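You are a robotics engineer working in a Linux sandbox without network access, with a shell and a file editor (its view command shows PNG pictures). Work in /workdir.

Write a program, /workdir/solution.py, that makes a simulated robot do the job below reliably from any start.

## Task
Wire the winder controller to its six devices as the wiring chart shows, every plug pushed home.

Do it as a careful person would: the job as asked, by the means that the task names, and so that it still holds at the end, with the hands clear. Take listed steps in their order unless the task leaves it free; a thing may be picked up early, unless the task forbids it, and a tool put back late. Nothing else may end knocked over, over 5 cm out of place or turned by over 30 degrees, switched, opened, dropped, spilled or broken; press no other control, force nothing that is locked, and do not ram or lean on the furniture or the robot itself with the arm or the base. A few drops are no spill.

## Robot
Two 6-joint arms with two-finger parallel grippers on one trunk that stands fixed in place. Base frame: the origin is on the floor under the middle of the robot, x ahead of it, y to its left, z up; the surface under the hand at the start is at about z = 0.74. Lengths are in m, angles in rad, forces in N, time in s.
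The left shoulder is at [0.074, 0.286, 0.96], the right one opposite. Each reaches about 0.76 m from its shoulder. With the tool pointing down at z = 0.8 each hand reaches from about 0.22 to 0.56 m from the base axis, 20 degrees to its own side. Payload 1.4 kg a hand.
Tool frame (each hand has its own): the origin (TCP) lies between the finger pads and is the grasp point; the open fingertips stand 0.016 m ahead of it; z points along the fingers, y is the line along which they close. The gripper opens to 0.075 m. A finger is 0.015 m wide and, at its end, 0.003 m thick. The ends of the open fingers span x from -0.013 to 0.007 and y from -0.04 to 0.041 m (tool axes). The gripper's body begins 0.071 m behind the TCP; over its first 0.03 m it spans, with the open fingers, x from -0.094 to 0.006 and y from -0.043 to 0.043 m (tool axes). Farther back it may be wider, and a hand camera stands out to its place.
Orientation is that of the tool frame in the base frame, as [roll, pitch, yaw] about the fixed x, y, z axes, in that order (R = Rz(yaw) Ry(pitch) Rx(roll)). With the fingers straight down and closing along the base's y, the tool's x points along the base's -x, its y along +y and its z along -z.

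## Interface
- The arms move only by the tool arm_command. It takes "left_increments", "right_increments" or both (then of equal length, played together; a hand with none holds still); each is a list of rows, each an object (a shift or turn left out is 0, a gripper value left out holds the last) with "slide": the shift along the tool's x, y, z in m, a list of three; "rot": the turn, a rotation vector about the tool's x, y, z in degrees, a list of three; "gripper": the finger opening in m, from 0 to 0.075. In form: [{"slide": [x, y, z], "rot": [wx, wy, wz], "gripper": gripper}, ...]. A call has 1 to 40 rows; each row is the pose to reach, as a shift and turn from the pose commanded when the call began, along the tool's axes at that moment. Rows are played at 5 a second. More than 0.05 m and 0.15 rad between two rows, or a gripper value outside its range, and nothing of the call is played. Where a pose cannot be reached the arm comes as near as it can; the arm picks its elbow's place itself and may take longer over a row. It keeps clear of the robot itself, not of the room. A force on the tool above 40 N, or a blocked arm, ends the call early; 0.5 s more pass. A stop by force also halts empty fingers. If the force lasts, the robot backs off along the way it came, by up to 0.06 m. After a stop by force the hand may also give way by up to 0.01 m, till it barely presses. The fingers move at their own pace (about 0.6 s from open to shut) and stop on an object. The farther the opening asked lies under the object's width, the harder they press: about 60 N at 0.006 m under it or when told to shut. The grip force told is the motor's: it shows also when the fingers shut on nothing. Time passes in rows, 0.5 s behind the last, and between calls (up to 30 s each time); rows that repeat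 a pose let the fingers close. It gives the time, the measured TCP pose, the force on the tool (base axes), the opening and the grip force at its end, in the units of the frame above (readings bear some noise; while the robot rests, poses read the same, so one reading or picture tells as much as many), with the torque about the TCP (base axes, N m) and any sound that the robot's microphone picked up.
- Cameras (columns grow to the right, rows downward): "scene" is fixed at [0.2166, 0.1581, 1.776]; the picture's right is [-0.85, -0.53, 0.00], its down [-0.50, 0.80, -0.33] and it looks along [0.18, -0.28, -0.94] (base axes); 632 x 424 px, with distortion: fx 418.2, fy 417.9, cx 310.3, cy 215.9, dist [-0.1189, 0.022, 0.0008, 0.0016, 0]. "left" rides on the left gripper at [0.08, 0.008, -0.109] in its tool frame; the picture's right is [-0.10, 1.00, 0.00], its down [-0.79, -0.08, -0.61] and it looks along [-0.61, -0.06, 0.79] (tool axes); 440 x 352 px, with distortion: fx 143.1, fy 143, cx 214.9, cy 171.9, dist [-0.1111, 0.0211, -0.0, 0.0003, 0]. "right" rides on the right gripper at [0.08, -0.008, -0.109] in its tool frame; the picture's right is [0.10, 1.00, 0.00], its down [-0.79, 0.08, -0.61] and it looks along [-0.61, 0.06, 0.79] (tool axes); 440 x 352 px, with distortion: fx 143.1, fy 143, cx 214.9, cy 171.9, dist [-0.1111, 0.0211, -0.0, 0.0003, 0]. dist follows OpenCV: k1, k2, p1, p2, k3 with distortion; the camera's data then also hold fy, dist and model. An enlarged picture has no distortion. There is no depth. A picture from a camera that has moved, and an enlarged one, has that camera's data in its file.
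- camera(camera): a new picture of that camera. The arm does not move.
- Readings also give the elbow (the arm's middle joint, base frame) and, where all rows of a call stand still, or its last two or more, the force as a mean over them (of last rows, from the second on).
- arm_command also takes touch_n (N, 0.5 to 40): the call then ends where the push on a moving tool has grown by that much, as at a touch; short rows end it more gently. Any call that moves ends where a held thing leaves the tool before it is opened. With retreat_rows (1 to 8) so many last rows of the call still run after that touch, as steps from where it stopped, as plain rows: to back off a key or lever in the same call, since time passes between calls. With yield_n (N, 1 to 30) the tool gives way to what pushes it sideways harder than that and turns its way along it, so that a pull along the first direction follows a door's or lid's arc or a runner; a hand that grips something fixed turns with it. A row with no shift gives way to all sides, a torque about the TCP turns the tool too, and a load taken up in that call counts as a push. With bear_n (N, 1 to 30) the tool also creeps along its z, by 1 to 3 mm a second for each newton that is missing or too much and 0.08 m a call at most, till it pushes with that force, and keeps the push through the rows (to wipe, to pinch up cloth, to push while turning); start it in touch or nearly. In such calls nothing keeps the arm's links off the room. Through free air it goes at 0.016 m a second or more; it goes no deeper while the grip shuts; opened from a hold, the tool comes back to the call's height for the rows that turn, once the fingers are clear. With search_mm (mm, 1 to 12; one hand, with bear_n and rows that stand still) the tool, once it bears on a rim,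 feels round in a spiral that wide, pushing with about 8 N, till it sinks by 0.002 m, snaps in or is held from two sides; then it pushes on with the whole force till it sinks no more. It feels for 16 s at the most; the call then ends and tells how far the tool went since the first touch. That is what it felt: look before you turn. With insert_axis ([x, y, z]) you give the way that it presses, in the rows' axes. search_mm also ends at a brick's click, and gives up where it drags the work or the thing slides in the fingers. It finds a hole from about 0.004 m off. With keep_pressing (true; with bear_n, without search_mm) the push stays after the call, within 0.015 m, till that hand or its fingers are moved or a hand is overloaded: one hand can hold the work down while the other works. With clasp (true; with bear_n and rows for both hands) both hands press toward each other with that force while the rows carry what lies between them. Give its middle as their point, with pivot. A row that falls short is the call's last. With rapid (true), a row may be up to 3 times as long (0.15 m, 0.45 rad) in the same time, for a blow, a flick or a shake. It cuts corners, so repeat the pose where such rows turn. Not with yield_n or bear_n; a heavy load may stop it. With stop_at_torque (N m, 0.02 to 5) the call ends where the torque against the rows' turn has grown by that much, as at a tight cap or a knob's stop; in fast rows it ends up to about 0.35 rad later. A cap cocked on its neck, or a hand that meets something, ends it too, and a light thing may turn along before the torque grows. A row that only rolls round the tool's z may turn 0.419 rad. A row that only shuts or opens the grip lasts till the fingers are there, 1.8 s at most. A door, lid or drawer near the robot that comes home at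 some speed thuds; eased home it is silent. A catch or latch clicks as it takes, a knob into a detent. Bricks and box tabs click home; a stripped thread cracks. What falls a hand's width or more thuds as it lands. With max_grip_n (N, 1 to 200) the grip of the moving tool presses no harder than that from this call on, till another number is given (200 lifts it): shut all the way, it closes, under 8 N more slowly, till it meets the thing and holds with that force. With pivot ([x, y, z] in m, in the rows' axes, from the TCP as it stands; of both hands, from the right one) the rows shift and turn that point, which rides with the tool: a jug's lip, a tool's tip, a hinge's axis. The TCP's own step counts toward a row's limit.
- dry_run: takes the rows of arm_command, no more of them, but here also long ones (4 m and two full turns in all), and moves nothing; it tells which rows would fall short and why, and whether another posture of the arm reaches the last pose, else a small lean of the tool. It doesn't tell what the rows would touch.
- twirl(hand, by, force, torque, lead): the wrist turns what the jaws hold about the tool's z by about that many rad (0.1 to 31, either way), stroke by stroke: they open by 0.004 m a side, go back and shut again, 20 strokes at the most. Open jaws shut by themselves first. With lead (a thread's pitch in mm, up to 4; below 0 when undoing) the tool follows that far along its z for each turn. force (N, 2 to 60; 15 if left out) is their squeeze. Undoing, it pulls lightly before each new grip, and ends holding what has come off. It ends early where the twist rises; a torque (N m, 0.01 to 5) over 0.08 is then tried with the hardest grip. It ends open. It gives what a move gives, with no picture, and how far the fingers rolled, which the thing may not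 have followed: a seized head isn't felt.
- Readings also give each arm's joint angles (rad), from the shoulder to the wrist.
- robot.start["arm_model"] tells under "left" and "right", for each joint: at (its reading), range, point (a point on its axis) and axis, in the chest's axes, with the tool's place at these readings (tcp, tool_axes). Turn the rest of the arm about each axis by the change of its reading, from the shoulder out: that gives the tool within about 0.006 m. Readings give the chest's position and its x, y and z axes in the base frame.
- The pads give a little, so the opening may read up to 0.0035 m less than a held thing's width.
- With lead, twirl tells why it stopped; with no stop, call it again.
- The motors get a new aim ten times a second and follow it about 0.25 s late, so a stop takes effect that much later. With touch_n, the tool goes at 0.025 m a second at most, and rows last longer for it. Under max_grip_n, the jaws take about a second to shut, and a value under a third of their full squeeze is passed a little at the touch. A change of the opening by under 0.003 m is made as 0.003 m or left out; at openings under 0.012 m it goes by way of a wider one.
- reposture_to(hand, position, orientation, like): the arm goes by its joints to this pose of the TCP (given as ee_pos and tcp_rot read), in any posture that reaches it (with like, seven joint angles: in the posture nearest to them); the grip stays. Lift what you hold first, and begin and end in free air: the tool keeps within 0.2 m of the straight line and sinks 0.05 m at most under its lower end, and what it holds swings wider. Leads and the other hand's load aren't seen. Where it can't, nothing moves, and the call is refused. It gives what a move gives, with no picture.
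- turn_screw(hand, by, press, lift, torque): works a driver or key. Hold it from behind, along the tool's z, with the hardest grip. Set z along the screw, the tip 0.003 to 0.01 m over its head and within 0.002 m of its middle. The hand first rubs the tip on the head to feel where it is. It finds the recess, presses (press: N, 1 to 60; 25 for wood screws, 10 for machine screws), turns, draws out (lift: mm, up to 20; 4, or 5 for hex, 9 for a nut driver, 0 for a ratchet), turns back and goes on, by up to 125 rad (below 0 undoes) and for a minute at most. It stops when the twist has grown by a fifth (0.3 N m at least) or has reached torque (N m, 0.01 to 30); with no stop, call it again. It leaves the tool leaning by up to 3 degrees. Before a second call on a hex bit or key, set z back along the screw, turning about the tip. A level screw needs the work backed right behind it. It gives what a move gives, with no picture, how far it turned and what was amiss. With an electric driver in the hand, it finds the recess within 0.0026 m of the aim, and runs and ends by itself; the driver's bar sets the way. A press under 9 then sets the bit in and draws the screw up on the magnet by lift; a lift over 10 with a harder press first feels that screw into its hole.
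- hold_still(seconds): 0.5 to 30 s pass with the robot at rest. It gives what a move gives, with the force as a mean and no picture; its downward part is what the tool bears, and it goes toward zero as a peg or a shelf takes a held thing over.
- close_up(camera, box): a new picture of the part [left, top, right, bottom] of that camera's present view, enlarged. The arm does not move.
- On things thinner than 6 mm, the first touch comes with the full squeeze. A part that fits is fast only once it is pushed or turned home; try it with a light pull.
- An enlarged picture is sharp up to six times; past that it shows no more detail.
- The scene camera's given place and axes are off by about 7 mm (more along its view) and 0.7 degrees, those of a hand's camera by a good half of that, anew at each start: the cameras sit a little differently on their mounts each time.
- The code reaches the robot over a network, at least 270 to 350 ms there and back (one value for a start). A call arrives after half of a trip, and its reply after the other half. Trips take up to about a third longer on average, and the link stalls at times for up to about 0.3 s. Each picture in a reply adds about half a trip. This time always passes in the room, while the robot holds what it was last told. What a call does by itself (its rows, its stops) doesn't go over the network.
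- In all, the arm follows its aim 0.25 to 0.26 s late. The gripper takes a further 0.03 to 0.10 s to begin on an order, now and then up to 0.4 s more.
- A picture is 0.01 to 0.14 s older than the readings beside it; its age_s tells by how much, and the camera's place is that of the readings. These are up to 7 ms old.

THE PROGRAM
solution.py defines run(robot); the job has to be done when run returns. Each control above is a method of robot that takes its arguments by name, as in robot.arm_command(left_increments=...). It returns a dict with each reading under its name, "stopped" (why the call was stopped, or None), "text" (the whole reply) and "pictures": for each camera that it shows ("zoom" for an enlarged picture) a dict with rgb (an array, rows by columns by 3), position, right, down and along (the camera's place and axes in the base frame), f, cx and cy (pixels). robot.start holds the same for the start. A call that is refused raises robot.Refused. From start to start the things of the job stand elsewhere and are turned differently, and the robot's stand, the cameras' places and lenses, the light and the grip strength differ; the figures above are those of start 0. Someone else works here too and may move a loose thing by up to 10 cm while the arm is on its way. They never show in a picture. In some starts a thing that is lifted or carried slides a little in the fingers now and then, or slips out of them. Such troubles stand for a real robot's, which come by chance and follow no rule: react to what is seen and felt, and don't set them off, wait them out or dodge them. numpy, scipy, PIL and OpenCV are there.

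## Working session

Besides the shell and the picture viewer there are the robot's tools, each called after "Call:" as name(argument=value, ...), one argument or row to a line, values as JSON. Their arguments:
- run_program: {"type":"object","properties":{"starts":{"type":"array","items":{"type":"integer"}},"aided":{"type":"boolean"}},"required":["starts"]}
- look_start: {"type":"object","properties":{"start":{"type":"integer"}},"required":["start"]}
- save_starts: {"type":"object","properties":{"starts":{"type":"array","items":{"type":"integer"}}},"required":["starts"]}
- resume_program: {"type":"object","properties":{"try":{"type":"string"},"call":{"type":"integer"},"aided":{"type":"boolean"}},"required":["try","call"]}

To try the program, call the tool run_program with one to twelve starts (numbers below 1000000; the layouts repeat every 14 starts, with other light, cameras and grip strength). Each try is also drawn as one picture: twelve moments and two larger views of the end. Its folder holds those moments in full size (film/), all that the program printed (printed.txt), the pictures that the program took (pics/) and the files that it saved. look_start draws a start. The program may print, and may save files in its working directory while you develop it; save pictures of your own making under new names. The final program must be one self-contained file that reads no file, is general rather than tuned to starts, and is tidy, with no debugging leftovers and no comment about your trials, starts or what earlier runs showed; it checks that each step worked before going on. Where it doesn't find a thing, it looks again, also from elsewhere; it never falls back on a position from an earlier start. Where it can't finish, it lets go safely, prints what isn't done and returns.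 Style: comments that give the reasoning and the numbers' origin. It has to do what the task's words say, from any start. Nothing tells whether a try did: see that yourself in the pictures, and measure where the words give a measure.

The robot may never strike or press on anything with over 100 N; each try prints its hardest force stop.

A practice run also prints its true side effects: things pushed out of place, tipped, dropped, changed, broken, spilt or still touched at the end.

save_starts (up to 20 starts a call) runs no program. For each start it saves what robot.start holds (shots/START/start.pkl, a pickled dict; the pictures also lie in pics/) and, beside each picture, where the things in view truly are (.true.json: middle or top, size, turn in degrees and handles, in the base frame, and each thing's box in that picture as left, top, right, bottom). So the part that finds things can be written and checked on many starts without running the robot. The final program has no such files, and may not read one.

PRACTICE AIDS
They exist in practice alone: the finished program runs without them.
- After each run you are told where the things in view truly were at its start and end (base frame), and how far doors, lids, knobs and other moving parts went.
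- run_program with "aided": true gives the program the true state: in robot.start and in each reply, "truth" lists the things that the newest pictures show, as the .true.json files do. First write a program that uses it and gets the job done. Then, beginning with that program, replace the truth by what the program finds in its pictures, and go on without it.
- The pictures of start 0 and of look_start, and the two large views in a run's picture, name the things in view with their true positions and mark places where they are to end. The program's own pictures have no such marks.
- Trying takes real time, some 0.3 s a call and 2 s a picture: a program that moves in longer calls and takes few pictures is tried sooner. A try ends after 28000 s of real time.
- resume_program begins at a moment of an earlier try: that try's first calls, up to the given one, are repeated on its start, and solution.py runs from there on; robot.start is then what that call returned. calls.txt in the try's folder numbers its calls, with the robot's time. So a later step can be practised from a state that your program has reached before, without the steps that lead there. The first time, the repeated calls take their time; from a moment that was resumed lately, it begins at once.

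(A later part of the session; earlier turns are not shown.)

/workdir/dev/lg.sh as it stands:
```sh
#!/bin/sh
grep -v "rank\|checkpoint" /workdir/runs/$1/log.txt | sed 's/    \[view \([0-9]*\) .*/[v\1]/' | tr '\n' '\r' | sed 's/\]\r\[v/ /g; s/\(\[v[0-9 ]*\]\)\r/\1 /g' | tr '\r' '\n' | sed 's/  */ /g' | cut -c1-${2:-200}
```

```bash
cd /workdir; for r in 034_start104 034_start121; do echo == $r; sh dev/lg.sh $r 170 | awk '!/^ (plug|down|in hand|socket|before|other|seen|hoist)/' | head -120; done
```

```text
== 034_start104
survey: misfit 0.66 {'controller': [0.46, -0.105, -0.012, -0.006], 'right': [0.31, -0.444, -1.588, -0.005], 'left': [0.318, 0.238, 1.564, -0.003]}
[v0 1] chart ['yellow', 'orange', 'purple', 'white', 'blue', 'red'] [0.84 0.89 0.93 0.89 0.86 0.52] 1.0
[v2 3] seen {}
Connection blue right cost 1.1 [35. 0. 0.] False ('right', 1) [ 0.382 -0.353] -98 spot [0.332 0.0968 0.7483] None t 74.9
 lay [ 0.237 -0.336 1. ] 2.2
 drive 24: tip [11.8 -0.3 -0.3] rot [ 0.5 0.7 -0.9] F [-0.8 -0.8 -0.4] snap 
[v6 7] seen {'blue': [([0.332, 0.044, 0.751], 85)]}
Connection blue right cost 2.4 [35. 0. 0.] False ('right', 1) [ 0.31 -0.428] -91 spot [0.391 0.016 0.7483] ('right', 1) t 123.9
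 pull 16: tip [-36.2 5.9 -14. ] rot [ 0.4 10.5 4. ] F [ 0.2 3.6 -0.2] pop 
 lay [ 0.236 -0.364 1.04 ] 0.2
 drive 24: tip [11.2 0.8 -0.2] rot [ 0.8 -0. -1. ] F [ 1.5 2. -4.1] snap 
[v10 11] seen {'blue': [([0.362, -0.061, 0.746], 38)]}
Connection blue right cost 0.2 [35. 0. 0.] False ('controller', 4) [ 0.362 -0.061] 38 spot None None t 173.9
 drive 24: tip [-5.5 -4.8 -4.8] rot [-0.9 3.4 0.3] F [-9.2 -1.5 4.4] 
 pull 2: tip [-7.7 0.4 4.2] rot [ 0.2 -0.6 -0.3] F [ 3.3 1.1 -2. ] 
 drive 24: tip [ 8.2 -0.4 0.5] rot [-0.1 0.9 0.2] F [-9.7 -3.1 0.4] snap 
[v15 16] seen {}
Connection white right cost 2.0 [35. 0. 0.] False ('right', 0) [0.364 0.171] 82 spot [0.3918 0.076 0.7483] None t 220.9
 drive 24: tip [11.8 -0.5 -0.5] rot [-0.1 -0.1 -1.3] F [-0.2 -6.2 -1. ] snap 
[v19 20] seen {'white': [([0.425, 0.036, 0.75], 76)]}
Connection white right cost 2.7 [40. -8. 0.] False ('controller', 3) [0.425 0.036] 76 spot None None t 263.2
 drive 24: tip [8. 0.4 1.3] rot [0.6 0.6 0.1] F [ 1.3 0.3 -3.1] snap 
[v23 24] seen {}
Connection orange right cost 8.9 [35. 8. 0.] False ('left', 0) [0.252 0.198] 81 spot [ 0.3421 -0.3034 0.7483] None t 294.8
 drive 24: tip [ 7.9 -1.7 0.9] rot [-0.2 0.1 -0.1] F [ 6.7 -5.2 -2.2] 
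 drive 29: tip [11.8 -1.1 0.4] rot [-0.8 0.3 -0.2] F [ 6.8 -5. -0.8] snap 
[v27 28] seen {'orange': [([0.315, -0.232, 0.75], -66)]}
Connection orange right cost 2.6 [35. 0. 0.] False ('controller', 1) [ 0.315 -0.232] -66 spot None None t 343.5
 drive 24: tip [11.1 -1.9 -0.1] rot [ 0.7 0.7 -0.3] F [-4.3 -4.8 0.3] snap 
[v31 32] seen {}
Connection purple right cost 9.7 [35. 0. 0.] False ('left', 1) [0.36 0.065] 84 spot [ 0.2823 -0.2826 0.7483] None t 374.5
 drive 24: tip [ 0.3 2.3 -0.9] rot [ 0.7 1.8 -0. ] F [ 5.1 -4.6 -0.1] 
 pull 2: tip [-11.8 -1.8 -4.9] rot [ 0.7 1.9 -0.7] F [-7.6 5.1 0.2] 
 drive 24: tip [ 9.2 -1.2 4.6] rot [-0.3 -0.4 0.2] F [ 4.4 -4.4 2.3] 
 pull 2: tip [ 6.8 -1.6 3.7] rot [-0.7 -0.5 -0.3] F [-5.8 5.4 -0.4] 
 pull 6: tip [ 3.9 -2. 2.9] rot [-0.6 -0.5 -0.4] F [ 0.6 2.6 -1.5] 
 pull 12: tip [-60.7 -6.1 -32.6] rot [ 1.8 11.6 -4.4] F [-6.2 5.1 1.7] 
 drive 24: tip [ 5.7 -2.5 -0.3] rot [-0. 0.7 0.2] F [-8.4 3.8 0.1] 
 drive 29: tip [ 5.6 -1.3 2.9] rot [0.2 0.7 0.1] F [ 0.6 -2.5 -1.5] 
 pull 2: tip [-7.9 -4.1 -6.6] rot [ 0.4 2.3 -1. ] F [-8.1 5.2 0.8] 
 drive 24: tip [ 3.3 -1.7 6.2] rot [ 0. 1.1 -0.4] F [ 3.2 -5.2 1.3] 
 pull 2: tip [-8.5 -3.4 -2.7] rot [ 0.4 1.5 -1. ] F [-8.7 6.4 0.8] 
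Trouble: the purple plug did not go home
[v38 39] seen {}
Connection yellow right cost 9.7 [40. 0. 0.] False ('left', 2) [0.274 0.063] 99 spot [ 0.3421 -0.3034 0.7483] None t 482.4
 drive 24: tip [14. -0.2 0.6] rot [-0.5 -1.3 0.6] F [ 9.6 -9.3 -2.9] snap 
[v42 43] seen {'yellow': [([0.329, -0.239, 0.749], -101)]}
Connection yellow right cost 14.4 [40. 0. 0.] False ('left', 2) [0.408 0.222] 90 spot [ 0.3731 -0.2238 0.7483] ('left', 2) t 527.7
[v45] Trouble: the fingers were held up
[v46] inspect {('left', 2): [0.2]}
[v47 48] seen {'yellow': [([0.331, -0.242, 0.747], -101)]}
Connection yellow left cost 4.6 [40. 8. 0.] False ('controller', 0) [ 0.331 -0.242] -101 spot None None t 556.6
 drive 24: tip [4.2 0.2 3.9] rot [0.3 0.6 0. ] F [-3.4 -1.4 1. ] 
 drive 29: tip [4.4 1.3 4. ] rot [ 0.5 1. -0.1] F [-2.6 -2.1 0.5] 
 pull 2: tip [-5. -2.9 -0.3] rot [ 0.3 1. -1. ] F [-4.4 4.3 0.6] 
 drive 24: tip [ 5.9 6.1 -0.8] rot [0.8 1.3 0.3] F [-1.9 -3. 0. ] 
 pull 2: tip [-6.8 2.5 -7.9] rot [ 0.9 2.2 -0.8] F [-4.5 4. 1. ] 
 drive 24: tip [5.9 3.6 3.7] rot [1.1 0.8 0.6] F [-1.7 -1.5 0.4] 
 pull 2: tip [-7.1 1.1 -6.5] rot [ 0.8 1.6 -0.8] F [-1.6 2.2 0.6] 
 drive 24: tip [5.2 2.8 1.2] rot [0.3 0.7 0.4] F [-1.6 -2.1 -1.3] 
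 drive 29: tip [5.3 2.8 1.6] rot [0.8 1.8 0.3] F [-3.7 -2.4 1.5] 
 pull 2: tip [-5. 0.2 -6.4] rot [ 0.7 2.1 -0.9] F [-3. 3.3 1.5] 
Trouble: the yellow plug did not go home
[v54 55] seen {'yellow': [([0.388, 0.048, 0.747], 23)]}
Connection yellow right cost 2.0 [35. 0. 0.] False ('controller', 0) [0.388 0.048] 23 spot None None t 645.7
 drive 24: tip [ 0.6 -4.2 1.4] rot [-1.4 2.8 0.7] F [-4.3 -4.3 0.8] 
 pull 2: tip [-14.3 2.2 -6.6] rot [-0.8 1.8 1.5] F [-0.4 2.1 -0.4] 
 drive 24: tip [ 9.4 -0.1 -4.1] rot [ 1.6 1. -0.1] F [-4.5 -5. -3.2] 
 drive 29: tip [12.9 0.2 -3.5] rot [ 1.6 0.7 -0.2] F [-3.1 -5. -1.6] snap 
[v59 60] seen {}
Connection purple right cost 8.9 [40. 0. 0.] False ('left', 1) [0.371 0.163] 82 spot [ 0.3873 -0.2839 0.7483] None t 701.6
 drive 24: tip [12.6 -0.3 0.7] rot [-0. -0.6 0.2] F [-1.1 -1. -0.2] snap 
[v63 64] seen {'purple': [([0.315, -0.245, 0.749], -92)]}
Connection purple right cost 12.7 [40. 0. 0.] False ('left', 1) [0.318 0.222] 90 spot [ 0.2823 -0.2826 0.7483] ('left', 1) t 744.6
 pull 16: tip [ 5.2 -1.1 -1.8] rot [ 0.3 0.7 -0.1] F [9.4 3.4 0.5] 
 pull 19: tip [-63.6 -18.1 -33. ] rot [ 2.7 11.8 -5.8] F [-7.1 5. 2.2] pop 
 drive 24: tip [12.9 -0.3 1. ] rot [ 0.7 -0.1 0.4] F [ 5.7 -6.4 -1. ] snap 
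[v67 68] seen {'purple': [([0.26, -0.177, 0.748], -68)]}
Connection purple right cost 13.9 [29. 0. 0.] False ('left', 1) [0.318 0.222] 90 spot [ 0.3431 -0.2234 0.7483] ('left', 1) t 795.4
 pull 16: tip [-55.2 -22.2 -8.6] rot [ 1.8 9.3 -5.5] F [-1.6 -0.6 0.7] pop 
 drive 24: tip [12.4 -0.1 1. ] rot [ 0.2 -0.6 0.3] F [-10.2 5.4 -3.1] snap 
[v71 72] seen {'purple': [([0.342, -0.239, 0.749], -74)]}
Connection purple right cost 18.5 [35. 0. 0.] False ('controller', 2) [ 0.342 -0.239] -74 spot None None t 843.6
 drive 24: tip [-1.1 -3.6 -1.7] rot [-0.5 2.7 0.2] F [-6.5 -3.3 2.8] 
 pull 2: tip [-13.8 -0.6 -8. ] rot [-0.6 2.2 0.6] F [ 4. 2.5 -2.5] 
 drive 24: tip [-1.9 -4.1 -2.8] rot [-1.1 3. 0.5] F [-1.7 0.6 0.4] 
 pull 2: tip [-15.9 -1. -9.4] rot [-0.8 2.7 1. ] F [ 2.8 2.5 -1.2] 
 drive 24: tip [ 9.2 -2. 1.4] rot [-0.1 0.9 -0.3] F [-3.9 -1.2 0. ] snap 
[v77 78] Trouble: no lead can be taken as it lies
[v79 80] Trouble: no lead can be taken as it lies
[v81 82] Trouble: no lead can be taken as it lies
[v83 84] Trouble: no lead can be taken as it lies
the red plug is not known to be home in controller socket 6; the red plug is not known to be home in right socket 3
wiring right
== 034_start121
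survey: misfit 0.38 {'controller': [0.476, -0.105, -0.009, -0.002], 'right': [0.327, -0.447, -1.582, -0.006], 'left': [0.331, 0.239, 1.565, -0.004]}
[v0] chart ['yellow', 'orange', 'purple', 'white', 'blue', 'red'] [0.78 0.91 0.81 0.81 0.89 0.72] 1.0
[v1 2] seen {}
Connection purple right cost 5.7 [35. 0. 0.] False ('left', 1) [0.392 0.051] 84 spot [ 0.3437 -0.3033 0.7483] None t 60.4
 drive 24: tip [ 0.1 5.9 -4.5] rot [0.5 1.5 0.4] F [-4.5 1. 0.6] 
 pull 2: tip [-13.5 -1.3 -4.8] rot [ 0.2 1.5 -0.6] F [-6.4 6. 0.7] 
 drive 24: tip [11.4 1.8 0.9] rot [-0.5 -0.8 0.7] F [-5.7 1.4 -2.9] snap 
[v6 7] seen {'purple': [([0.373, -0.243, 0.749], -81)]}
Connection purple right cost 1.2 [35. 0. 12.] False ('controller', 2) [ 0.373 -0.243] -81 spot None None t 126.5
 drive 24: tip [11.2 0.1 1. ] rot [0.7 0.1 0.1] F [-0.8 0.1 -2.5] snap 
[v10 11] seen {}
Connection yellow right cost 5.7 [35. 0. 0.] False ('left', 2) [ 0.309 -0.413] -86 spot [ 0.3289 -0.2832 0.7483] None t 158.6
 drive 24: tip [10.6 1.1 -0.1] rot [0.3 0.2 0.4] F [-7.8 4. -0.2] snap 
[v14 15] seen {'yellow': [([0.308, -0.227, 0.746], -92)]}
Connection yellow left cost 1.3 [35. 0. 0.] False ('controller', 0) [ 0.308 -0.227] -92 spot None None t 202.0
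 drive 24: tip [11.2 1. 0.5] rot [-0.1 -0.2 0.5] F [ 0. -3.6 1.1] snap 
[v18 19] seen {}
Connection blue right cost 10.0 [29. 0. 12.] False ('right', 1) [ 0.407 -0.251] -100 spot [ 0.4063 -0.0239 0.7483] None t 238.8
 lay [ 0.274 -0.233 0.84 ] 100.0
 lay [ 0.254 -0.233 1.04 ] 100.0
 drive 24: tip [12.8 -0.3 0.7] rot [ 0.4 0.2 -1.2] F [-1.8 -6. 0.8] snap 
[v22 23] seen {'blue': [([0.379, -0.025, 0.747], 25)]}
Connection blue right cost 1.4 [40. 0. 0.] False ('controller', 4) [ 0.379 -0.025] 25 spot None None t 285.3
 drive 24: tip [12. 1. 0.4] rot [ 0.2 0.1 -0.2] F [-0.6 -1.4 -3. ] snap 
[v26 27] seen {}
Connection orange right cost 5.3 [35. 15. 0.] False ('left', 0) [0.225 0.209] 96 spot [ 0.3439 -0.2833 0.7483] None t 316.0
 drive 24: tip [11.5 0.2 0.3] rot [0.2 0.1 0.6] F [-3.2 -1.2 -0.9] snap 
[v30 31] seen {'orange': [([0.323, -0.238, 0.748], -71)]}
Connection orange right cost 0.9 [35. 0. 0.] False ('controller', 1) [ 0.323 -0.238] -71 spot None None t 361.0
 drive 24: tip [11.2 0.4 0.4] rot [ 0.1 0.4 -0.2] F [-6.2 -6.5 -0.3] snap 
[v34 35] seen {}
Connection white right cost 6.1 [35. 0. 0.] False ('right', 0) [ 0.399 -0.319] -80 spot [0.2872 0.0772 0.7483] None t 392.3
 drive 24: tip [12.9 -0.5 0.3] rot [ 0.5 1. -0.9] F [-1.3 -4. -1. ] snap 
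[v39 40] seen {'white': [([0.291, 0.022, 0.75], 102)]}
Connection white right cost 12.0 [35. 0. 0.] False ('right', 0) [ 0.417 -0.432] -91 spot [0.242 0.0576 0.7483] ('right', 0) t 437.3
 pull 16: tip [ 3.8 1.6 -0.9] rot [-1.1 0.4 1.6] F [12.3 5.3 -4.3] 
 pull 19: tip [-73.3 16.6 -12.1] rot [ 1. 13.8 6.4] F [0.5 6.4 0.4] pop 
 drive 24: tip [12.5 0.2 0.4] rot [ 0.4 -0.2 -1. ] F [-0.6 0.1 -1.4] snap 
[v43 44] seen {'white': [([0.259, 0.007, 0.749], 113)]}
Connection white right cost 0.2 [35. 0. 0.] False ('controller', 3) [0.259 0.007] 113 spot None None t 487.8
 drive 24: tip [-0.7 -4. -1.8] rot [-0.9 3. 0.2] F [-6.1 -1.7 3.4] 
 pull 2: tip [-14.6 -0.7 -8.4] rot [-0.3 2.5 0.6] F [ 4.3 2.4 -2.1] 
 drive 24: tip [ 4.2 -1.8 6.9] rot [-0.4 1.4 0. ] F [-4. -0.8 5.1] 
 pull 2: tip [ 2. -0.5 5.2] rot [-0.6 -0.5 -0.2] F [-0.6 -0.3 4.4] 
 pull 6: tip [-0.8 1.8 5.1] rot [-0.2 -0.7 0.3] F [5.9 2.5 1.8] 
 pull 12: tip [-67.3 -3.6 -31.3] rot [-2. 12.5 2.9] F [-1. -0.2 2. ] 
Trouble: the white plug cannot be pushed home as it is held
[v49 50] seen {'white': [([0.407, -0.122, 0.747], 0)]}
Connection white right cost 4.1 [40. 0. 0.] False ('controller', 3) [ 0.407 -0.122] 0 spot None None t 547.2
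 drive 24: tip [12.6 -1. -0. ] rot [ 1.1 -0.2 -0.1] F [-2.8 -1.1 -2.4] snap 
[v53 54] Trouble: no lead can be taken as it lies
[v55 56] Trouble: no lead can be taken as it lies
[v57 58] Trouble: no lead can be taken as it lies
[v59 60] Trouble: no lead can be taken as it lies
the red plug is not known to be home in controller socket 6; the red plug is not known to be home in right socket 3
wiring right
```

```bash
cd /workdir; cat src/10_base.py src/20_arm.py
```

```text
import functools
import itertools
import sys, traceback  # dbg
import math
from collections import Counter, namedtuple

import cv2
import numpy as np
from scipy.ndimage import map_coordinates
from scipy.optimize import linear_sum_assignment
from scipy.sparse.csgraph import dijkstra, minimum_spanning_tree
from scipy.spatial.distance import cdist
from scipy.spatial.transform import Rotation

rad = math.radians
AHEAD, ACROSS, UP = np.eye(3)

# ---- Sizes of the parts (m), measured in enlarged pictures -------------------------------
BENCH_Z = 0.74
SOCKET_Z = 0.782                                   # all sockets are level, 42 mm over the bench
# The three rows of sockets: how many, how far apart, and the radius of the ring printed round each.
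ROW_COUNT = {"controller": 6, "left": 3, "right": 3}
ROW_PITCH = {"controller": 0.06, "left": 0.09, "right": 0.09}
RING_RADIUS = {"controller": 0.0132, "left": 0.0177, "right": 0.0177}
# A plug along its axis, from its middle: cone, coloured barrel, nut, pin.
TAIL, BARREL_REAR, BARREL_FRONT, NUT_FRONT, PIN_TIP = -0.028, -0.018, 0.008, 0.016, 0.028
CORD_RADIUS, CONE_RADII, BARREL_RADIUS, NUT_RADIUS, PIN_RADIUS = 0.0022, (0.0035, 0.006), 0.008, 0.0087, 0.0049
LEAD_SPAN = 0.466                                  # between the middles of a taut lead's plugs
LYING_Z = BENCH_Z + 0.0083                         # axis of a plug that lies on its nut's flat
# Sections of a finger in the tool frame: z, front x, rear x, thickness.
FINGER = np.array([[16, -6, 4, 3], [4, -15, 6, 5], [-10, -28, 7, 9], [-35, -51, 7, 25], [-50, -80, 7, 33],
                   [-62, -94, 7, 38]]) / 1000
APEX_SPREAD = 0.0034                               # the fingers' apexes are this much farther apart than the opening
FULL_OPEN = 0.075


class Trouble(Exception):
    """A step did not work; the message says which."""


class Caught(Trouble):
    """A lead holds the hand back."""


# ---- Geometry: these work on single vectors and 4 x 4 poses, and on arrays of them -----------
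def norm(v):
    return np.linalg.norm(v, axis=-1)


def unit(v):
    return v / norm(v)[..., None]


def dot(a, b):
    return (a * b).sum(-1)


def apply(rotation, v):
    return (rotation @ np.asarray(v)[..., None])[..., 0]


def turn(axis, angle=1.0):
    """Rotation matrix for a turn about the axis by its length times the angle."""
    vector = np.asarray(angle, float)[..., None] * axis
    return Rotation.from_rotvec(vector.reshape(-1, 3)).as_matrix().reshape(*vector.shape, 3)


def turn_vector(matrix):
    return Rotation.from_matrix(matrix).as_rotvec()


def wrap(angle):
    return (angle + math.pi) % (2 * math.pi) - math.pi


def level(heading):
    return np.stack([np.cos(heading), np.sin(heading), np.zeros_like(heading)], -1)


def flat(v):
    return v * [1, 1, 0]


def heading_of(v):
    return np.arctan2(v[..., 1], v[..., 0])


def angle_about(axis, a, b):
    """The turn about the axis that brings a in line with b."""
    return np.arctan2(dot(axis, np.cross(a, b)), dot(a, b) - dot(a, axis) * dot(b, axis))


def pose(rotation, position):
    t = np.zeros(np.broadcast_shapes(np.shape(rotation)[:-2], np.shape(position)[:-1]) + (4, 4))
    t[..., :3, :3], t[..., :3, 3], t[..., 3, 3] = rotation, position, 1
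    return t


def inverse(t):
    back = np.swapaxes(t[..., :3, :3], -1, -2)
    return pose(back, -apply(back, t[..., :3, 3]))


def carry(t, points):
    return apply(t[..., :3, :3], points) + t[..., :3, 3]


def shifted(t, shift):
    return pose(t[..., :3, :3], t[..., :3, 3] + shift)


def between(a, b, share):
    rotation = turn(turn_vector(b[:3, :3] @ a[:3, :3].T), share) @ a[:3, :3]
    return pose(rotation, a[:3, 3] + np.multiply.outer(share, b[:3, 3] - a[:3, 3]))


def gap(a, b):
    """Distance and angle between two poses."""
    return norm(a[:3, 3] - b[:3, 3]), norm(turn_vector(a[:3, :3] @ b[:3, :3].T))


def frame(middle, axis):
    """The frame of a plug or socket: x along its axis, y level."""
    across = unit(np.cross(UP, axis))
    return pose(np.stack([axis, across, np.cross(axis, across)], -1), middle)


def tool_axes(heading, tilt):
    """Fingers down and tilted forward along the heading, the camera behind them."""
    return turn(UP, heading) @ turn(ACROSS, math.pi - np.asarray(tilt))


def fit_numbers(misfits, numbers, rounds=8):
    """Gauss-Newton on misfits that are 1 at their usual size; those beyond 2 count less and less."""
    for k in range(rounds):
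        now = misfits(numbers)
        slopes = np.column_stack([misfits(numbers + 1e-6 * change) - now for change in np.eye(len(numbers))]) / 1e-6
        weight = (1 + (now / 2) ** 2) ** (-0.5 if k else 0.0)
        numbers = numbers - np.linalg.solve((slopes.T * weight) @ slopes + np.eye(len(numbers)), (slopes.T * weight) @ now)
    return numbers


class Chain:
    """An arm's kinematics: a base turn, three parallel pitch joints and two wrist joints that cross."""
    JOINTS = [0, 1, 3, 4, 5, 6]                    # the third of the seven readings is a dummy

    def __init__(self, start, side):
        model = start["arm_model"][side]
        chest = pose(np.array(start["chest axes"]).T, start["chest position"])
        self.zero, self.limits, point, axis = (np.array(model[key])[self.JOINTS]
                                               for key in ("at", "range", "point", "axis"))
        self.point, self.axis = carry(chest, point), unit(apply(chest[:3, :3], axis))
        self.tool = chest @ pose(Rotation.from_matrix(np.array(model["tool_axes"]).T).as_matrix(), model["tcp"])
        self.wrist = self.point[4] + self.axis[4] * dot(self.point[5] - self.point[4], self.axis[4])
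        self.wrist_in_tool = carry(inverse(self.tool), self.wrist)

    def forward(self, joints):
        rotations = turn(self.axis, joints - self.zero)
        links = pose(rotations, self.point - apply(rotations, self.point))
        tool = self.tool
        for k in range(5, -1, -1):
            tool = links[..., k, :, :] @ tool
        return tool

    def levers(self, joints):
        """How far (m) the hand's weight, 0.1 m up the gripper, hangs out from each joint's axis."""
        heights = carry(self.forward(joints[..., None, :] + 1e-4 * np.eye(7, 6)), [-0.04, 0.0, -0.1])[..., 2]
        return (heights[..., :6] - heights[..., 6:]) / 1e-4

    def solve(self, tool):
        """Joint angles for a tool pose, and the elbow's bend (below 0: out of reach)."""
        axis, point, pitch = self.axis, self.point, self.axis[1]
        wrist = carry(tool, self.wrist_in_tool)
        base = angle_about(axis[0], self.wrist - point[0], wrist - point[0])
        undo = turn(axis[0], -base)
        rest = undo @ tool[..., :3, :3] @ self.tool[:3, :3].T
        # The wrist's swing alone takes the last axis out of the arm's plane.
        swing = np.arcsin(np.clip(dot(pitch, rest @ axis[5]), -1, 1)) - math.asin(pitch @ axis[5])
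        swing = swing * np.sign(np.linalg.det([pitch, axis[4], axis[5]]))
        swung = turn(axis[4], swing)
        total = angle_about(pitch, swung @ axis[5], rest @ axis[5])
        pitched = turn(pitch, total)
        spin = angle_about(axis[5], axis[4], np.swapaxes(pitched @ swung, -1, -2) @ rest @ axis[4])
        # Upper arm and forearm make a triangle with the line from the shoulder to the fourth joint.
        line = apply(undo, wrist - point[0]) + point[0] - pitched @ (self.wrist - point[3]) - point[1]
        upper, fore = point[2] - point[1], point[3] - point[2]
        cosine = (dot(line, line) - upper @ upper - fore @ fore) / (2 * norm(upper) * norm(fore))
        bend = np.arccos(np.clip(cosine, -1, 1))
        elbow = bend - angle_about(pitch, upper, fore)
        shoulder = angle_about(pitch, upper + turn(pitch, elbow) @ fore, line)
        joints = self.zero + np.stack([base, shoulder, elbow, wrap(total - shoulder - elbow), swing, spin], -1)
        joints[..., 5] = wrap(joints[..., 5])
        return joints, np.where(cosine < 1, bend, 1 - cosine)


class View:
    """A picture, with the camera's pose (axes: right, down, along) in the base frame."""

    def __init__(self, picture):
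        self.rgb = picture["rgb"].astype(np.float32)
        self.f = picture["f"]
        self.centre = np.array([picture["cx"], picture["cy"]])
        self.dist = np.array(picture.get("dist", np.zeros(5)), float)
        axes = np.column_stack([picture[key] for key in ("right", "down", "along")])
        self.camera = pose(Rotation.from_matrix(axes).as_matrix(), picture["position"])

    @property
    def eye(self):
        return self.camera[:3, 3]

    def project(self, points):
        local = (np.asarray(points) - self.eye) @ self.camera[:3, :3]
        slope = local[..., :2] / np.maximum(local[..., 2:], 1e-3)
        square = (slope ** 2).sum(-1, keepdims=True)
        return self.centre + self.f * slope * (1 + self.dist[0] * square + self.dist[1] * square ** 2)

    def rays(self, pixels):
        """Lines of sight in the camera's own axes (for enlarged pictures, which have no distortion)."""
        slope = (np.asarray(pixels, float) - self.centre) / self.f
        return unit(np.concatenate([slope, np.ones_like(slope[..., :1])], -1))

    def on_level(self, pixels, height):
        rays = self.rays(pixels) @ self.camera[:3, :3].T
        return self.eye + rays * (height - self.eye[2]) / np.minimum(rays[..., 2:], -1e-3)

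    def inside(self, pixels, margin=0):
        size = np.array(self.rgb.shape[1::-1])
        return ((pixels >= margin) & (pixels <= size - 1 - margin)).all(-1)

    def pixel_size(self, point):
        """Off the camera's axis things are drawn larger, by the cosine one way and by its square the other."""
        sight = point - self.eye
        return norm(sight) * np.abs(unit(sight) @ self.camera[:3, 2]) ** 1.5 / self.f


def sample(image, pixels):
    """Bilinear values of a grey or colour image."""
    where = [pixels[..., 1], pixels[..., 0]]
    if image.ndim == 2:
        return map_coordinates(image, where, order=1, mode="nearest")
    return np.stack([sample(image[..., k], pixels) for k in range(image.shape[2])], -1)


# ---- The arms ----------------------------------------------------------------------------
# How far (rad) friction lets each motor trail its command, from slow strokes to and fro.
JOINT_LAG = np.array([0.004, 0.013, 0.010, 0.008, 0.008, 0.008])
# The joints' stiffness (N m a rad): the torque told in a push, over how far each then trails its command.
STIFFNESS = np.array([80, 80, 80, 15, 10, 10])
# How far a joint trails its motor, from pictures of the same pose; gravity takes up the play of the others.
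GEAR_PLAY = np.array([0.0025, 0.0005, 0.0, 0.0, 0.0015, 0.001])
# What the readings miss, with its usual size and spread: each joint's offset (rad) and sag (rad per m of lever),
# then the turn (rad) and shift (m) of the shoulder's seat, and of the camera's.
USUAL_ERROR = np.r_[np.zeros(6), 0, 0.028, 0.025, 0.08, 0.08, 0, 0, -0.02, 0, np.zeros(9)]
ERROR_SPREAD = np.r_[0.01, 0.012, 0.02, 0.04, 0.04, 0.06, 1e-3, 0.015, 0.03, 0.035, 0.08, 1e-3,
                     0.007, 0.007, 1e-3, 0.01, 0.01, 0.006, [0.005] * 3, [0.004] * 3]


def finger_sections(opening):
    """Corners of the fingers' sections in the tool frame: finger, section, corner, xyz."""
    return np.array([[[[x, side * (opening / 2 + y), z] for x in (front, rear) for y in (0, thick)]
                      for z, front, rear, thick in FINGER] for side in (1, -1)])


def finger_apexes(opening):
    """The corners of the two fingertips that the hand camera sees."""
    return np.array([[FINGER[0, 2], side * (opening + APEX_SPREAD) / 2, FINGER[0, 0]] for side in (1, -1)])


class Arm:
    """One arm. Poses given to it and by it are true ones: the readings with the calibration applied."""

    def __init__(self, robot, side):
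        self.robot, self.side = robot, side
        self.sign = 1 if side == "left" else -1
        self.chain = Chain(robot.start, side)
        self.note(robot.start)
        self.take_error(USUAL_ERROR)
        self.lens = View(robot.start["pictures"][side])
        self.mount = inverse(self.reading) @ self.lens.camera
        self.command = self.reading.copy()         # rows count from the commanded pose, so it is tracked
        self.going = np.zeros(6)                   # which way each joint moved last, -1 to 1
        # Raised beside the trunk, the hand is out of the other's way.
        self.rest = pose(tool_axes(self.sign * rad(30), 0.0), [0.25, self.sign * 0.46, 1.0])
        # Each call costs nearly a second, so rows (command, opening) wait till a reading or a picture is needed.
        self.waiting, self.aim = [], None
        self.parked, self.heard, self.hitch = False, "", None

    def take_error(self, error):
        self.error, self.offsets, self.sag = error, error[:6], error[6:12]
        shoulder = self.chain.point[0]
        self.base_error = pose(turn(error[12:15]), shoulder - turn(error[12:15]) @ shoulder + error[15:18])
        self.mount_error = pose(turn(error[18:21]), error[21:])

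    def note(self, reply):
        side = self.side
        self.reply = reply
        self.reading = pose(Rotation.from_euler("xyz", reply[side + "_tcp_rot"]).as_matrix(), reply[side + "_ee_pos"])
        self.joints = np.array(reply[side + "_joint angles"])[Chain.JOINTS]
        self.force = np.array(reply[side + "_wrist_force"])
        self.width = reply[side + "_gripper_width"]

    def nudge(self, joints, change):
        """What a small change of the joint angles does to a pose in the base frame."""
        return self.chain.forward(joints + change) @ inverse(self.chain.forward(joints))

    def corrected(self, stated, joints, going, levers):
        return self.base_error @ self.nudge(joints, self.offsets - GEAR_PLAY * going - self.sag * levers) @ stated

    @property
    def tool(self):
        return self.corrected(self.reading, self.joints, self.going, self.chain.levers(self.joints))

    @property
    def camera_in_tool(self):
        return self.mount @ self.mount_error

    def solve(self, tool):
        """The motors' angles for a true pose."""
        joints = self.chain.solve(inverse(self.base_error) @ tool)[0] - self.offsets
        return joints + self.sag * self.chain.levers(joints + self.sag * self.chain.levers(joints))

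    def reached(self, joints):
        """The true pose for the motors' angles."""
        return self.base_error @ self.chain.forward(joints + self.offsets - self.sag * self.chain.levers(joints))

    def room(self, tool):
        """How far (rad) the tightest joint is from its limit at a true pose; below 0: no reach."""
        joints, bend = self.chain.solve(inverse(self.base_error) @ tool)
        low, high = self.chain.limits.T + self.offsets
        # An elbow that is nearly straight cannot push along the arm, so it counts as a limit too.
        return np.minimum(np.minimum(joints - low, high - joints).min(-1), bend - 0.25)

    def winding(self, joints, point, force):
        """How far the motors must aim past these angles for a point of the tool to push with a force.

        A command that merely lies beyond the touch would tip the soft wrist by half a degree a newton.
        """
        places = carry(self.chain.forward(joints[..., None, :] + 1e-5 * np.eye(7, 6)), point)
        return dot(places[..., :6, :] - places[..., 6:, :], force[..., None, :]) / 1e-5 / STIFFNESS

    @property
    def end(self):
        """Where the hand will be once the waiting rows are played."""
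        return self.reached(self.aim) if self.waiting else self.tool

    @property
    def last_command(self):
        return self.waiting[-1][0] if self.waiting else self.command

    def path(self, tools, step, by_joints=False):
        """The motors' angles, a row each, through true poses on straight lines or by the joints."""
        rows = []
        for start, goal in zip([self.end, *tools], tools):
            distance, angle = gap(start, goal)
            count = max(1, math.ceil(max(distance / step, angle / 0.125)))
            rows.append(np.linspace(self.solve(start), self.solve(goal), count + 1)[1:] if by_joints
                        else self.solve(between(start, goal, np.arange(1, count + 1) / count)))
        return np.concatenate(rows)

    def add(self, path, opening=None, winding=0.0):
        """Adds a path to the waiting rows, leading each joint by its friction's lag and its play."""
        self.parked, self.aim = False, self.solve(self.end)
        for aim, more in zip(path, np.broadcast_to(winding, path.shape)):
            change, self.aim = aim - self.aim, aim
            # A joint that is to move by 3 mrad or more must be led by the whole lag.
            self.going = np.clip(self.going + change / 0.0015, -1, 1)
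            command = self.chain.forward(np.clip(aim + self.going * (JOINT_LAG + GEAR_PLAY) + more, *self.chain.limits.T))
            distance, angle = gap(self.last_command, command)
            # A row may be 0.05 m and 0.15 rad. Big joints that go faster than that set the arm swinging.
            count = max(1, math.ceil(max(distance / 0.049, angle / 0.147, np.abs(change[:3]).max() / 0.15)))
            self.waiting += [(row, opening) for row in between(self.last_command, command, np.arange(1, count + 1) / count)]

    def follow(self, tools, opening=None, step=0.03):
        self.add(self.path(tools, step), opening)

    def grip(self, opening):
        """A row that only works the fingers lasts till they are there."""
        self.aim = self.solve(self.end)
        self.waiting.append((self.last_command, opening))

    def play(self):
        """Plays the waiting rows, 40 to a call; tells whether all of them were played."""
        waiting, self.waiting, self.heard = self.waiting, [], ""
        for first in range(0, len(waiting), 40):
            rows = []
            for command, opening in waiting[first:first + 40]:
                step = inverse(self.command) @ command
                rows.append({"slide": step[:3, 3].tolist(), "rot": np.degrees(turn_vector(step[:3, :3])).tolist(),
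                             **({} if opening is None else {"gripper": opening})})
            self.note(self.robot.arm_command(**{self.side + "_increments": rows}))
            self.command = command
            self.heard += str(self.reply.get("heard", ""))
            self.hitch = self.reply["stopped"] or next((self.reply[key] for key in self.reply if "out of reach" in key), None)
            if self.hitch:                         # the robot's command is then where the hand has got to
                self.going, self.command = np.zeros(6), self.reading.copy()
                return False
        return True

    def arrive(self):
        """Plays rows that are to end in free air."""
        if self.waiting and not self.play():
            raise Trouble(f"the {self.side} hand was stopped on its way: {self.hitch}")

    def take_bearings(self, share=1.0):
        """In free air the command is the reading plus the lag. Taking it so makes up for what the motors sag."""
        self.command = self.nudge(self.joints, share * self.going * JOINT_LAG) @ self.reading

    def look(self, point, zoom):
        """An enlarged picture round a point given in the base frame."""
        self.arrive()
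        self.lens.camera = self.tool @ self.camera_in_tool
        size = np.array(self.lens.rgb.shape[1::-1], float)
        half = size / zoom / 2
        middle = np.clip(self.lens.project(point), half, size - half)
        for _ in range(5):
            reply = self.robot.close_up(camera=self.side, box=[float(v) for v in (*(middle - half), *(middle + half))])
            view, before = View(reply["pictures"]["zoom"]), self.reading
            self.reading = view.camera @ inverse(self.mount)
            # An arm at rest creeps by 2 mm at the most. One that still swings is some degrees off its readings.
            if gap(before, self.reading)[0] < 0.0025:
                break
        view.arm, view.width = self, self.width
        view.state = view.camera, self.joints, self.going, self.chain.levers(self.joints)
        self.place(view)
        self.take_bearings(0.75)                   # by now the joints have crept up by a quarter of their lag
        return view

    def place(self, view):
        """Gives a view of this arm the camera's and the tool's true poses, by the present calibration."""
        view.camera = self.corrected(*view.state) @ self.mount_error
        view.tool = view.camera @ inverse(self.camera_in_tool)

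    def viewpoint(self, point, heading, slant, distance, most=60):
        """A tool pose that has the point in the part of the picture that the fingers leave free.

        The camera looks at it along the heading, slanted from the vertical. The free part reaches from
        19 degrees behind the fingers' direction to 33 ahead of it. Other headings and slants are tried in turn.
        """
        options = [(abs(swing) + abs(more) + abs(ahead - 12) / 2, swing, more, ahead)
                   for swing in range(-60, 61, 15) for more in (-10, 0, 10, 20) for ahead in (2, 12, 20) if abs(swing) <= most]
        for _, swing, more, ahead in sorted(options):
            way, angle = heading + rad(swing), slant + rad(more)
            eye = point + distance * (math.cos(angle) * UP - math.sin(angle) * level(way))
            axes = tool_axes(way, angle - rad(ahead))
            tool = pose(axes, eye - axes @ self.mount[:3, 3])
            if self.room(tool) > 0.1 and tool[2, 3] > BENCH_Z + 0.125:
                return tool
        return None
```

```bash
cd /workdir; cat src/47_chart.py src/50_space.py
```

```text
# ---- The wiring chart ----------------------------------------------------------------------
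# A row of the chart gives a controller socket (1 to 6 from the top), a bar in the lead's colour and a device's
# name. The names are not spelt out here: each is compared with the labels on the devices, which have the same type.
LABEL_MIDDLE, LABEL_SIZE = (0.032, 0.0, 0.027), (0.064, 0.042)     # the card on a device, from its socket


def text_line(grey):
    """The text on a patch of paper, set in one line of a standard size, and its length in letter heights."""
    ink = 1 - grey / np.percentile(grey, 85)
    for axis in (0, 1):                            # rules and edges run right across the patch; letters do not
        ink = np.maximum(ink - np.percentile(ink, 2, axis, keepdims=True), 0).astype(np.float32)
    ink = np.maximum(ink - 0.15 * np.percentile(ink, 99), 0)
    amount = np.percentile(ink, 90, 1)             # a short line counts as much as a long one
    bands = np.flatnonzero(np.diff(np.r_[0, amount > 0.4 * amount.max(), 0])).reshape(-1, 2)
    parts = []
    for top, bottom in bands:
        if bottom - top > 0.6 * np.diff(bands).max():
            amount = ink[top:bottom].mean(0)
            first, last = np.flatnonzero(amount > 0.3 * amount.max())[[0, -1]]
            word = ink[top:bottom, first:last + 1]
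            parts += [np.zeros((16, 7), np.float32), cv2.resize(word, (1 + 16 * word.shape[1] // len(word), 16))]
    line = np.hstack(parts[1:]) if parts else ink
    return cv2.GaussianBlur(cv2.resize(line, (160, 16), interpolation=cv2.INTER_AREA), (0, 0), 1.5), line.shape[1] / 16


def text_likeness(first, second):
    """Up to 1 for two lines of text: their correlation, less their difference in length."""
    correlation = np.nan_to_num(cv2.matchTemplate(first[0], second[0][:, 3:-3], cv2.TM_CCOEFF_NORMED)).max()
    return correlation - abs(math.log(first[1] / second[1])) / 2


def device_label(view, socket):
    """The text on a device, which reads from the robot's side; None unless the view shows the whole card."""
    step = 0.0004
    size = [round(side / step) for side in LABEL_SIZE]
    down, right = np.mgrid[-0.028:0.028:step, -0.039:0.039:step][..., None]
    rightward = socket[:3, 0] * np.sign(-socket[1, 0])
    pixels = view.project(carry(socket, LABEL_MIDDLE) + right * rightward + down * np.cross(rightward, UP))
    if pick_pixels(view, masks_of(view)["fingers"], pixels[25:-25, 25:-25], outside=True).any():
        return None
    grey = sample(view.rgb.min(2), pixels)
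    paper = cv2.morphologyEx(grey, cv2.MORPH_CLOSE, np.ones((15, 15)))
    left, top = cv2.minMaxLoc(cv2.matchTemplate(paper, np.ones(size[::-1], np.float32), cv2.TM_CCORR))[3]
    return text_line(grey[top + 8:top + size[1] - 8, left + 5:left + size[0] - 5])


def colour_bar(view, colour, rightward):
    """The ends of the largest long bar of a colour that has paper all round it, left one first; else None."""
    masks = masks_of(view)
    mask = cv2.morphologyEx(masks[colour].astype(np.uint8), cv2.MORPH_OPEN, np.ones((2, 2)))
    pieces = sorted(cv2.findContours(mask, cv2.RETR_EXTERNAL, cv2.CHAIN_APPROX_SIMPLE)[0], key=cv2.contourArea)[-6:]
    # Its lettering may cut a bar in two.
    hulls = [cv2.convexHull(np.concatenate(pair)) for pair in itertools.combinations_with_replacement(pieces, 2)]
    for hull in sorted(hulls, key=cv2.contourArea, reverse=True):
        bar = cv2.fillConvexPoly(0 * mask, hull, 1)
        rim = cv2.dilate(bar, np.ones((7, 7))) > cv2.dilate(bar, np.ones((5, 5)))
        if bar.sum() > 60 and mask[bar > 0].mean() > 0.45 and masks["grey"][rim].mean() > 0.6 and view.inside(hull, 1).all():
            pixels = np.argwhere(bar)[:, ::-1]
            spread, axes = np.linalg.eigh(np.cov(pixels.T))
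            if spread[1] > 6 * spread[0]:
                half = axes[:, 1] * math.sqrt(3 * spread[1]) * np.sign(axes[:, 1] @ rightward)
                return pixels.mean(0) + [-half, half]
    return None


def chart_readings(view, place):
    """Ways to read a view of the chart, which stands near a place: the rows' colours, and their names.

    The white bar does not stand out from the paper. It is in the row that leaves the others evenly spaced.
    """
    rightward, downward = view.project(place - 0.01 * np.array([ACROSS, unit(UP + AHEAD / 2)])) - view.project(place)
    bars = {colour: colour_bar(view, colour, rightward) for colour in HUES}
    if any(ends is None for ends in bars.values()):
        return
    across = np.mean([ends[1] - ends[0] for ends in bars.values()], 0) @ [[0, 1], [-1, 0]]
    order = sorted(bars, key=lambda colour: bars[colour].mean(0) @ across * (across @ downward))
    pixels = np.concatenate([bars[colour] for colour in order])
    # In bar lengths and rows, a name stands from 1.04 to 1.92 and is under 0.8 high.
    strip = np.stack(np.meshgrid(np.linspace(1.04, 1.92, 234), np.linspace(-0.4, 0.4, 48)), -1)
    for white in range(6):
        colours = [*order[:white], "white", *order[white:]]
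        ends = np.array([[(end, colours.index(colour)) for colour in order for end in (0, 1)]], float)
        squared = cv2.findHomography(ends, pixels)[0]
        # With the gap in a wrong row, some bar is a quarter of a row off or more.
        if squared is not None and np.abs(cv2.perspectiveTransform(pixels[None], np.linalg.inv(squared)) - ends).max() < 0.1:
            yield colours, [text_line(sample(view.rgb[..., 1], cv2.perspectiveTransform(strip + (0, row), squared)))
                            for row in range(6)]


def match_chart(readings, labels):
    """The wiring that fits best (colour -> its two sockets), if it leaves no doubt.

    labels: socket name -> that device's text, from one view or more.
    """
    best, devices = (-math.inf, None), list(labels)
    for colours, names in readings if all(labels.values()) else []:
        likeness = np.array([[max(text_likeness(name, text) for text in labels[device]) for device in devices] for name in names])
        rows, matched = linear_sum_assignment(likeness, maximize=True)
        likeness = likeness[:, matched]
        own = np.diag(likeness)
        # Each name must be like its label, and no two may fit nearly as well the other way round.
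        margin = (own + own[:, None] - likeness - likeness.T + np.eye(6)).min()
        print("chart", colours, np.round(own, 2), round(margin, 2)) if own.sum() > max(best[0], 2) else None  # dbg
        wiring = {colour: (("controller", row), devices[device]) for row, (colour, device) in enumerate(zip(colours, matched))}
        best = max(best, (own.sum(), wiring if own.min() > 0.3 and margin > 0.45 else None), key=lambda item: item[0])
    return best[1]


# ---- Room to move, and ways to hold a plug -------------------------------------------------
def corners(low, high):
    return np.array(list(itertools.product(*zip(low, high))), float)


def hand_points(arm, opening):
    """Points on the outside of a hand, in its tool frame: fingers, body, wrist, and the camera on its stick."""
    sections = finger_sections(opening)
    fingers = np.linspace(sections[:, :-1], sections[:, 1:], 3, endpoint=False)
    body = list(itertools.product(np.linspace(-0.094, 0.006, 6), (-0.043, 0, 0.043), (-0.071, -0.1)))
    wrist = [(0.04 * math.cos(angle) - 0.044, 0.04 * math.sin(angle), z) for angle in CIRCLE[::6] for z in (-0.13, -0.17)]
    camera = arm.mount[:3, 3] + corners([-0.012] * 3, [0.012] * 3)
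    stick = np.linspace([0.0, 0.0, -0.112], arm.mount[:3, 3], 5)
    return np.concatenate([np.reshape(part, (-1, 3)) for part in (fingers, sections[:, -1], body, wrist, camera, stick)])


def hand_boxes(arm, opening):
    """The same hand as boxes, the gap between its fingers included, to hold against thin things."""
    steps = np.linspace(FINGER[0, 0], FINGER[-1, 0], 8)
    front, rear, thick = (np.interp(-(steps[1:] + steps[:-1]) / 2, -FINGER[:, 0], FINGER[:, k]) for k in (1, 2, 3))
    side = opening / 2 + thick
    boxes = [*zip(zip(front, -side, steps[1:]), zip(rear, side, steps[:-1])),
             ((-0.094, -0.043, -0.17), (0.006, 0.043, steps[-1])), (arm.mount[:3, 3] - (0.08, 0.012, 0.012), arm.mount[:3, 3] + 0.012)]
    return Boxes([(np.eye(4), low, high) for low, high in boxes])


class Boxes:
    """Obstacles, each a frame with a box's low and high corner in it."""

    def __init__(self, boxes):
        self.boxes = boxes

    def clearance(self, tools, points, margins=0.0):
        """For each pose, the least distance from the points that ride with it to any box; 50 mm at the most."""
        world = carry(tools[..., None, :, :], points)
        least = np.full(world.shape[:-2], 0.05)
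        for where, low, high in self.boxes if world.size else []:
            local = (world - where[:3, 3]) @ where[:3, :3]
            beyond = np.maximum(low - local, local - high)
            deepest = np.maximum(np.maximum(beyond[..., 0], beyond[..., 1]), beyond[..., 2])
            if deepest.min() < 0.05:
                least = np.minimum(least, (np.where(deepest > 0, norm(np.maximum(beyond, 0)), deepest) - margins).min(-1))
        return least

    def solids(self):
        return [carry(where, corners(low, high)) for where, low, high in self.boxes]


def furniture(cell):
    """The controller, the chart behind it and the devices, measured in pictures squared up to their faces."""
    floor, boxes = BENCH_Z - SOCKET_Z, []
    for row in cell.rows:
        if row == "controller":
            boxes += [(cell.row_frame(row), (0, -0.188, floor), (0.066, 0.188, 0.055)),
                      (cell.row_frame(row), (0, -0.215, floor), (0.066, 0.215, floor + 0.003)),
                      (cell.row_frame(row), (0.105, -0.29, floor), (0.4, 0.27, 0.35))]
        else:
            for socket in cell.sockets(row):
                boxes += [(socket, (0, -0.027, floor), (0.09, 0.027, 0.027)),
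                          (socket, (-0.002, -0.039, floor), (0.1, 0.039, floor + 0.007))]
    return boxes


# The trunk overhangs the bench's near edge: the robot stops a hand that comes into this box.
TRUNK = np.eye(4), (-0.2, -0.46, 0.77), (0.185, 0.46, 0.89)
PLUG_BOX = (TAIL + 0.004, -0.008, -0.008), (PIN_TIP - 0.002, 0.008, 0.008)
PLUG_POINTS = surface([TAIL, BARREL_REAR, NUT_FRONT, PIN_TIP], [0.0035, 0.008, 0.0087, 0.005], CIRCLE[::12])
PAD_MIDDLE = -0.009                                # the pads lie on the barrel's rear two thirds


def rolled(angle):
    return pose(turn(AHEAD, angle), np.zeros(3))


def back_by(distance):
    return pose(np.eye(3), np.multiply.outer(-np.asarray(distance), AHEAD))


def seat(socket):
    """The frame of a plug that is home: its nut bears on the face."""
    return socket @ back_by(NUT_FRONT)


class Grasp:
    """A way to take a lying plug. The hand is tilted along the plug, and may be rolled round it to get past a
    wall, or be turned off its line (the closing fingers square it up), or face it from the pin's side."""

    def __init__(self, tilt, roll, swing, flipped):
        self.tilt, self.roll, self.swing, self.flipped = rad(tilt), rad(roll), rad(swing), flipped
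        self.opening = 2 * (BARREL_RADIUS / math.cos(self.swing) + 0.012 * math.tan(abs(self.swing)) + 0.0045)
        # How far the tips can reach past the plug's axis with the lower one 1 mm off the bench.
        self.depth = (LYING_Z - BENCH_Z - 0.001 - (self.opening / 2 + 0.002) * math.sin(abs(self.roll))) / math.cos(self.roll)
        axes = tool_axes(0.0, self.tilt)
        front, rear = (apply(axes, FINGER[:3, [k, 3, 0]] * [1, 0, 1]) for k in (1, 2))
        height = rear[0, 2] + self.depth
        front = np.r_[rear[:1], front]
        middle = sum(np.interp(height, edge[:, 2], edge[:, 0]) for edge in (front, rear)) / 2
        hold = pose(turn(UP, math.pi * flipped), np.zeros(3)) @ pose(axes, [-middle, 0, -height])
        self.hold = back_by(-PAD_MIDDLE) @ hold                                  # the tool in the held plug's frame
        self.take = back_by(-PAD_MIDDLE) @ pose(turn(UP, self.swing), np.zeros(3)) @ rolled(self.roll) @ hold
        self.cost = abs(roll) / 12 + (swing / 12) ** 2 + max(0.0, 0.005 - self.depth) / 0.001


GRASPS = [grasp for options in itertools.product((5, 15, 22, 29, 35, 40), (-22, -15, -8, 0, 8, 15, 22),
                                                 (-24, -12, 0, 12, 24), (False, True))
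          if (grasp := Grasp(*options)).depth > 0.0015]
CORD_GRASPS = [Grasp(tilt, 0, 0, flipped) for tilt in (0, 10) for flipped in (False, True)]
HOVER = 0.04 * UP
HANG_BEHIND = 0.03                                 # a hoisted cord curves back this far before it hangs straight
DRAG = 0.05                                        # pulled along for its own length, a plug trails straight behind its cord
LEAD_IN = 0.045                                    # the straight run up to a socket


def shortfall(value, least, enough, soft=False):
    """A cost: 0 with enough, rising to 4 at the least that will do; under that prohibitive, or if soft 1 more for 5 mm."""
    under = 4 + (least - value) / 0.005 if soft else 100.0
    return np.where(value < least, under, 4 * np.clip((enough - value) / (enough - least), 0, 1) ** 2)


def reach_cost(arm, *tools):
    return shortfall(np.min([arm.room(tool) for tool in tools], 0), 0.04, 0.3)


def take_costs(arm, plug, grasps, fixed, loose, raised, bold=False):
    """The cost of each grasp for a lying plug, among fixed boxes, loose plugs and the points of raised cords.

    A bold hand may press those cords out of its way.
    """
    tools = plug @ [grasp.take for grasp in grasps]
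    costs = reach_cost(arm, tools, shifted(tools, HOVER)) + [grasp.cost for grasp in grasps]
    raised = raised[norm(raised - plug[:3, 3]) < 0.19]
    # What lies over the plug would be lifted with it.
    over = Boxes([(plug, (BARREL_REAR - 0.005, -BARREL_RADIUS, -0.01), (PIN_TIP, BARREL_RADIUS, 0.1))])
    costs += shortfall(over.clearance(np.eye(4), raised), 0.002, 0.012, bold) * (1 + bold)
    for opening in {grasp.opening for grasp in grasps}:
        which = (costs < 50) & [grasp.opening == opening for grasp in grasps]
        points = hand_points(arm, opening)
        # Only the fingertips are placed by sight; the rest of the hand may be off by 3 degrees round them.
        costs[which] += shortfall(fixed.clearance(tools[which], points, 0.05 * norm(points)), -0.001, 0.008)
        # Other plugs give way, and so does an arch by a few millimetres.
        costs[which] += np.minimum(shortfall(loose.clearance(tools[which], points), -0.002, 0.005), 12)
        costs[which] += 2 * shortfall(hand_boxes(arm, opening).clearance(inverse(tools[which]), raised), -0.003, 0.012, bold)
    return costs


def push_cost(arm, socket, hold, fixed, rolls=np.radians(np.arange(-35, 36, 5.0))):
    """The least cost of pushing a plug home that is held so, and the roll round the socket that gives it."""
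    rolls = np.atleast_1d(rolls)
    before, home = (seat(socket) @ back_by(distance) @ rolled(rolls) @ hold for distance in (LEAD_IN, 0.0))
    costs = reach_cost(arm, before, home) + np.abs(rolls) / rad(20)
    joints = arm.solve(home)
    aims = joints + arm.winding(joints, inverse(hold)[:3, 3], 25 * socket[:3, 0])
    low, high = arm.chain.limits.T
    costs += shortfall(np.minimum(aims - low, high - aims).min(-1), -0.1, 0.1)
    costs += shortfall(fixed.clearance(home, hand_points(arm, 2 * BARREL_RADIUS)), 0.004, 0.013)
    # Far from the shoulder, its friction lets the hand rise and sink by jerks.
    costs += shortfall(-norm(flat(socket[:3, 3] - arm.chain.point[0])), -0.7, -0.45) * 2
    return costs.min(), rolls[costs.argmin()]


def hoisted(arm, tool, over, length, clear=0.05):
    """Poses that let so much of a lead hang clear over places on the bench.

    For a short length the tool keeps its axes. Higher up the arm gets only with the hand stretched out
    (the more so, the higher), and within about 0.25 to 0.5 m of its shoulder.
    """
    height = BENCH_Z + clear + length
    if length < 0.3:
        return pose(tool[..., :3, :3], flat(over) + height * UP)
    tilt, farthest = (np.interp(height, (1.26, 1.38), ends) for ends in ((rad(80), rad(100)), (0.53, 0.45)))
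    out = flat(over - arm.chain.point[0])
    place = flat(arm.chain.point[0]) + unit(out) * np.clip(norm(out) + HANG_BEHIND, 0.26, farthest)[..., None]
    return pose(tool_axes(heading_of(out), tilt), place + height * UP)


def dragged(home, spots):
    """Where a lead's loose plug ends up that touches down on a spot while the other is taken home."""
    out = flat(spots - home[:3, 3])
    return spots - unit(out) * np.maximum(norm(out) - LEAD_SPAN, 0)[..., None]


def eased(arm, tools):
    """The poses, leaned away from the shoulder and lowered as little as the arm needs; and the cost."""
    lean, drop = np.array(list(itertools.product(np.radians(np.arange(0, 76, 15)), np.arange(0, 0.13, 0.04)))).T
    tools = tools[..., None, :, :]
    out = unit(flat(tools[..., :3, 3] - arm.chain.point[0]))
    options = pose(turn(np.cross(out, UP) * lean[:, None]) @ tools[..., :3, :3], tools[..., :3, 3] - drop[:, None] * UP)
    costs = lean / rad(60) + drop / 0.02 + 100 * (arm.room(options) < 0.08) + 100 * ((options[..., 2, 3] < BENCH_Z + 0.06) & (drop > 0))
    best = costs.argmin(-1)[..., None, None, None]
    return np.take_along_axis(options, best, -3)[..., 0, :, :], costs.min(-1)
```

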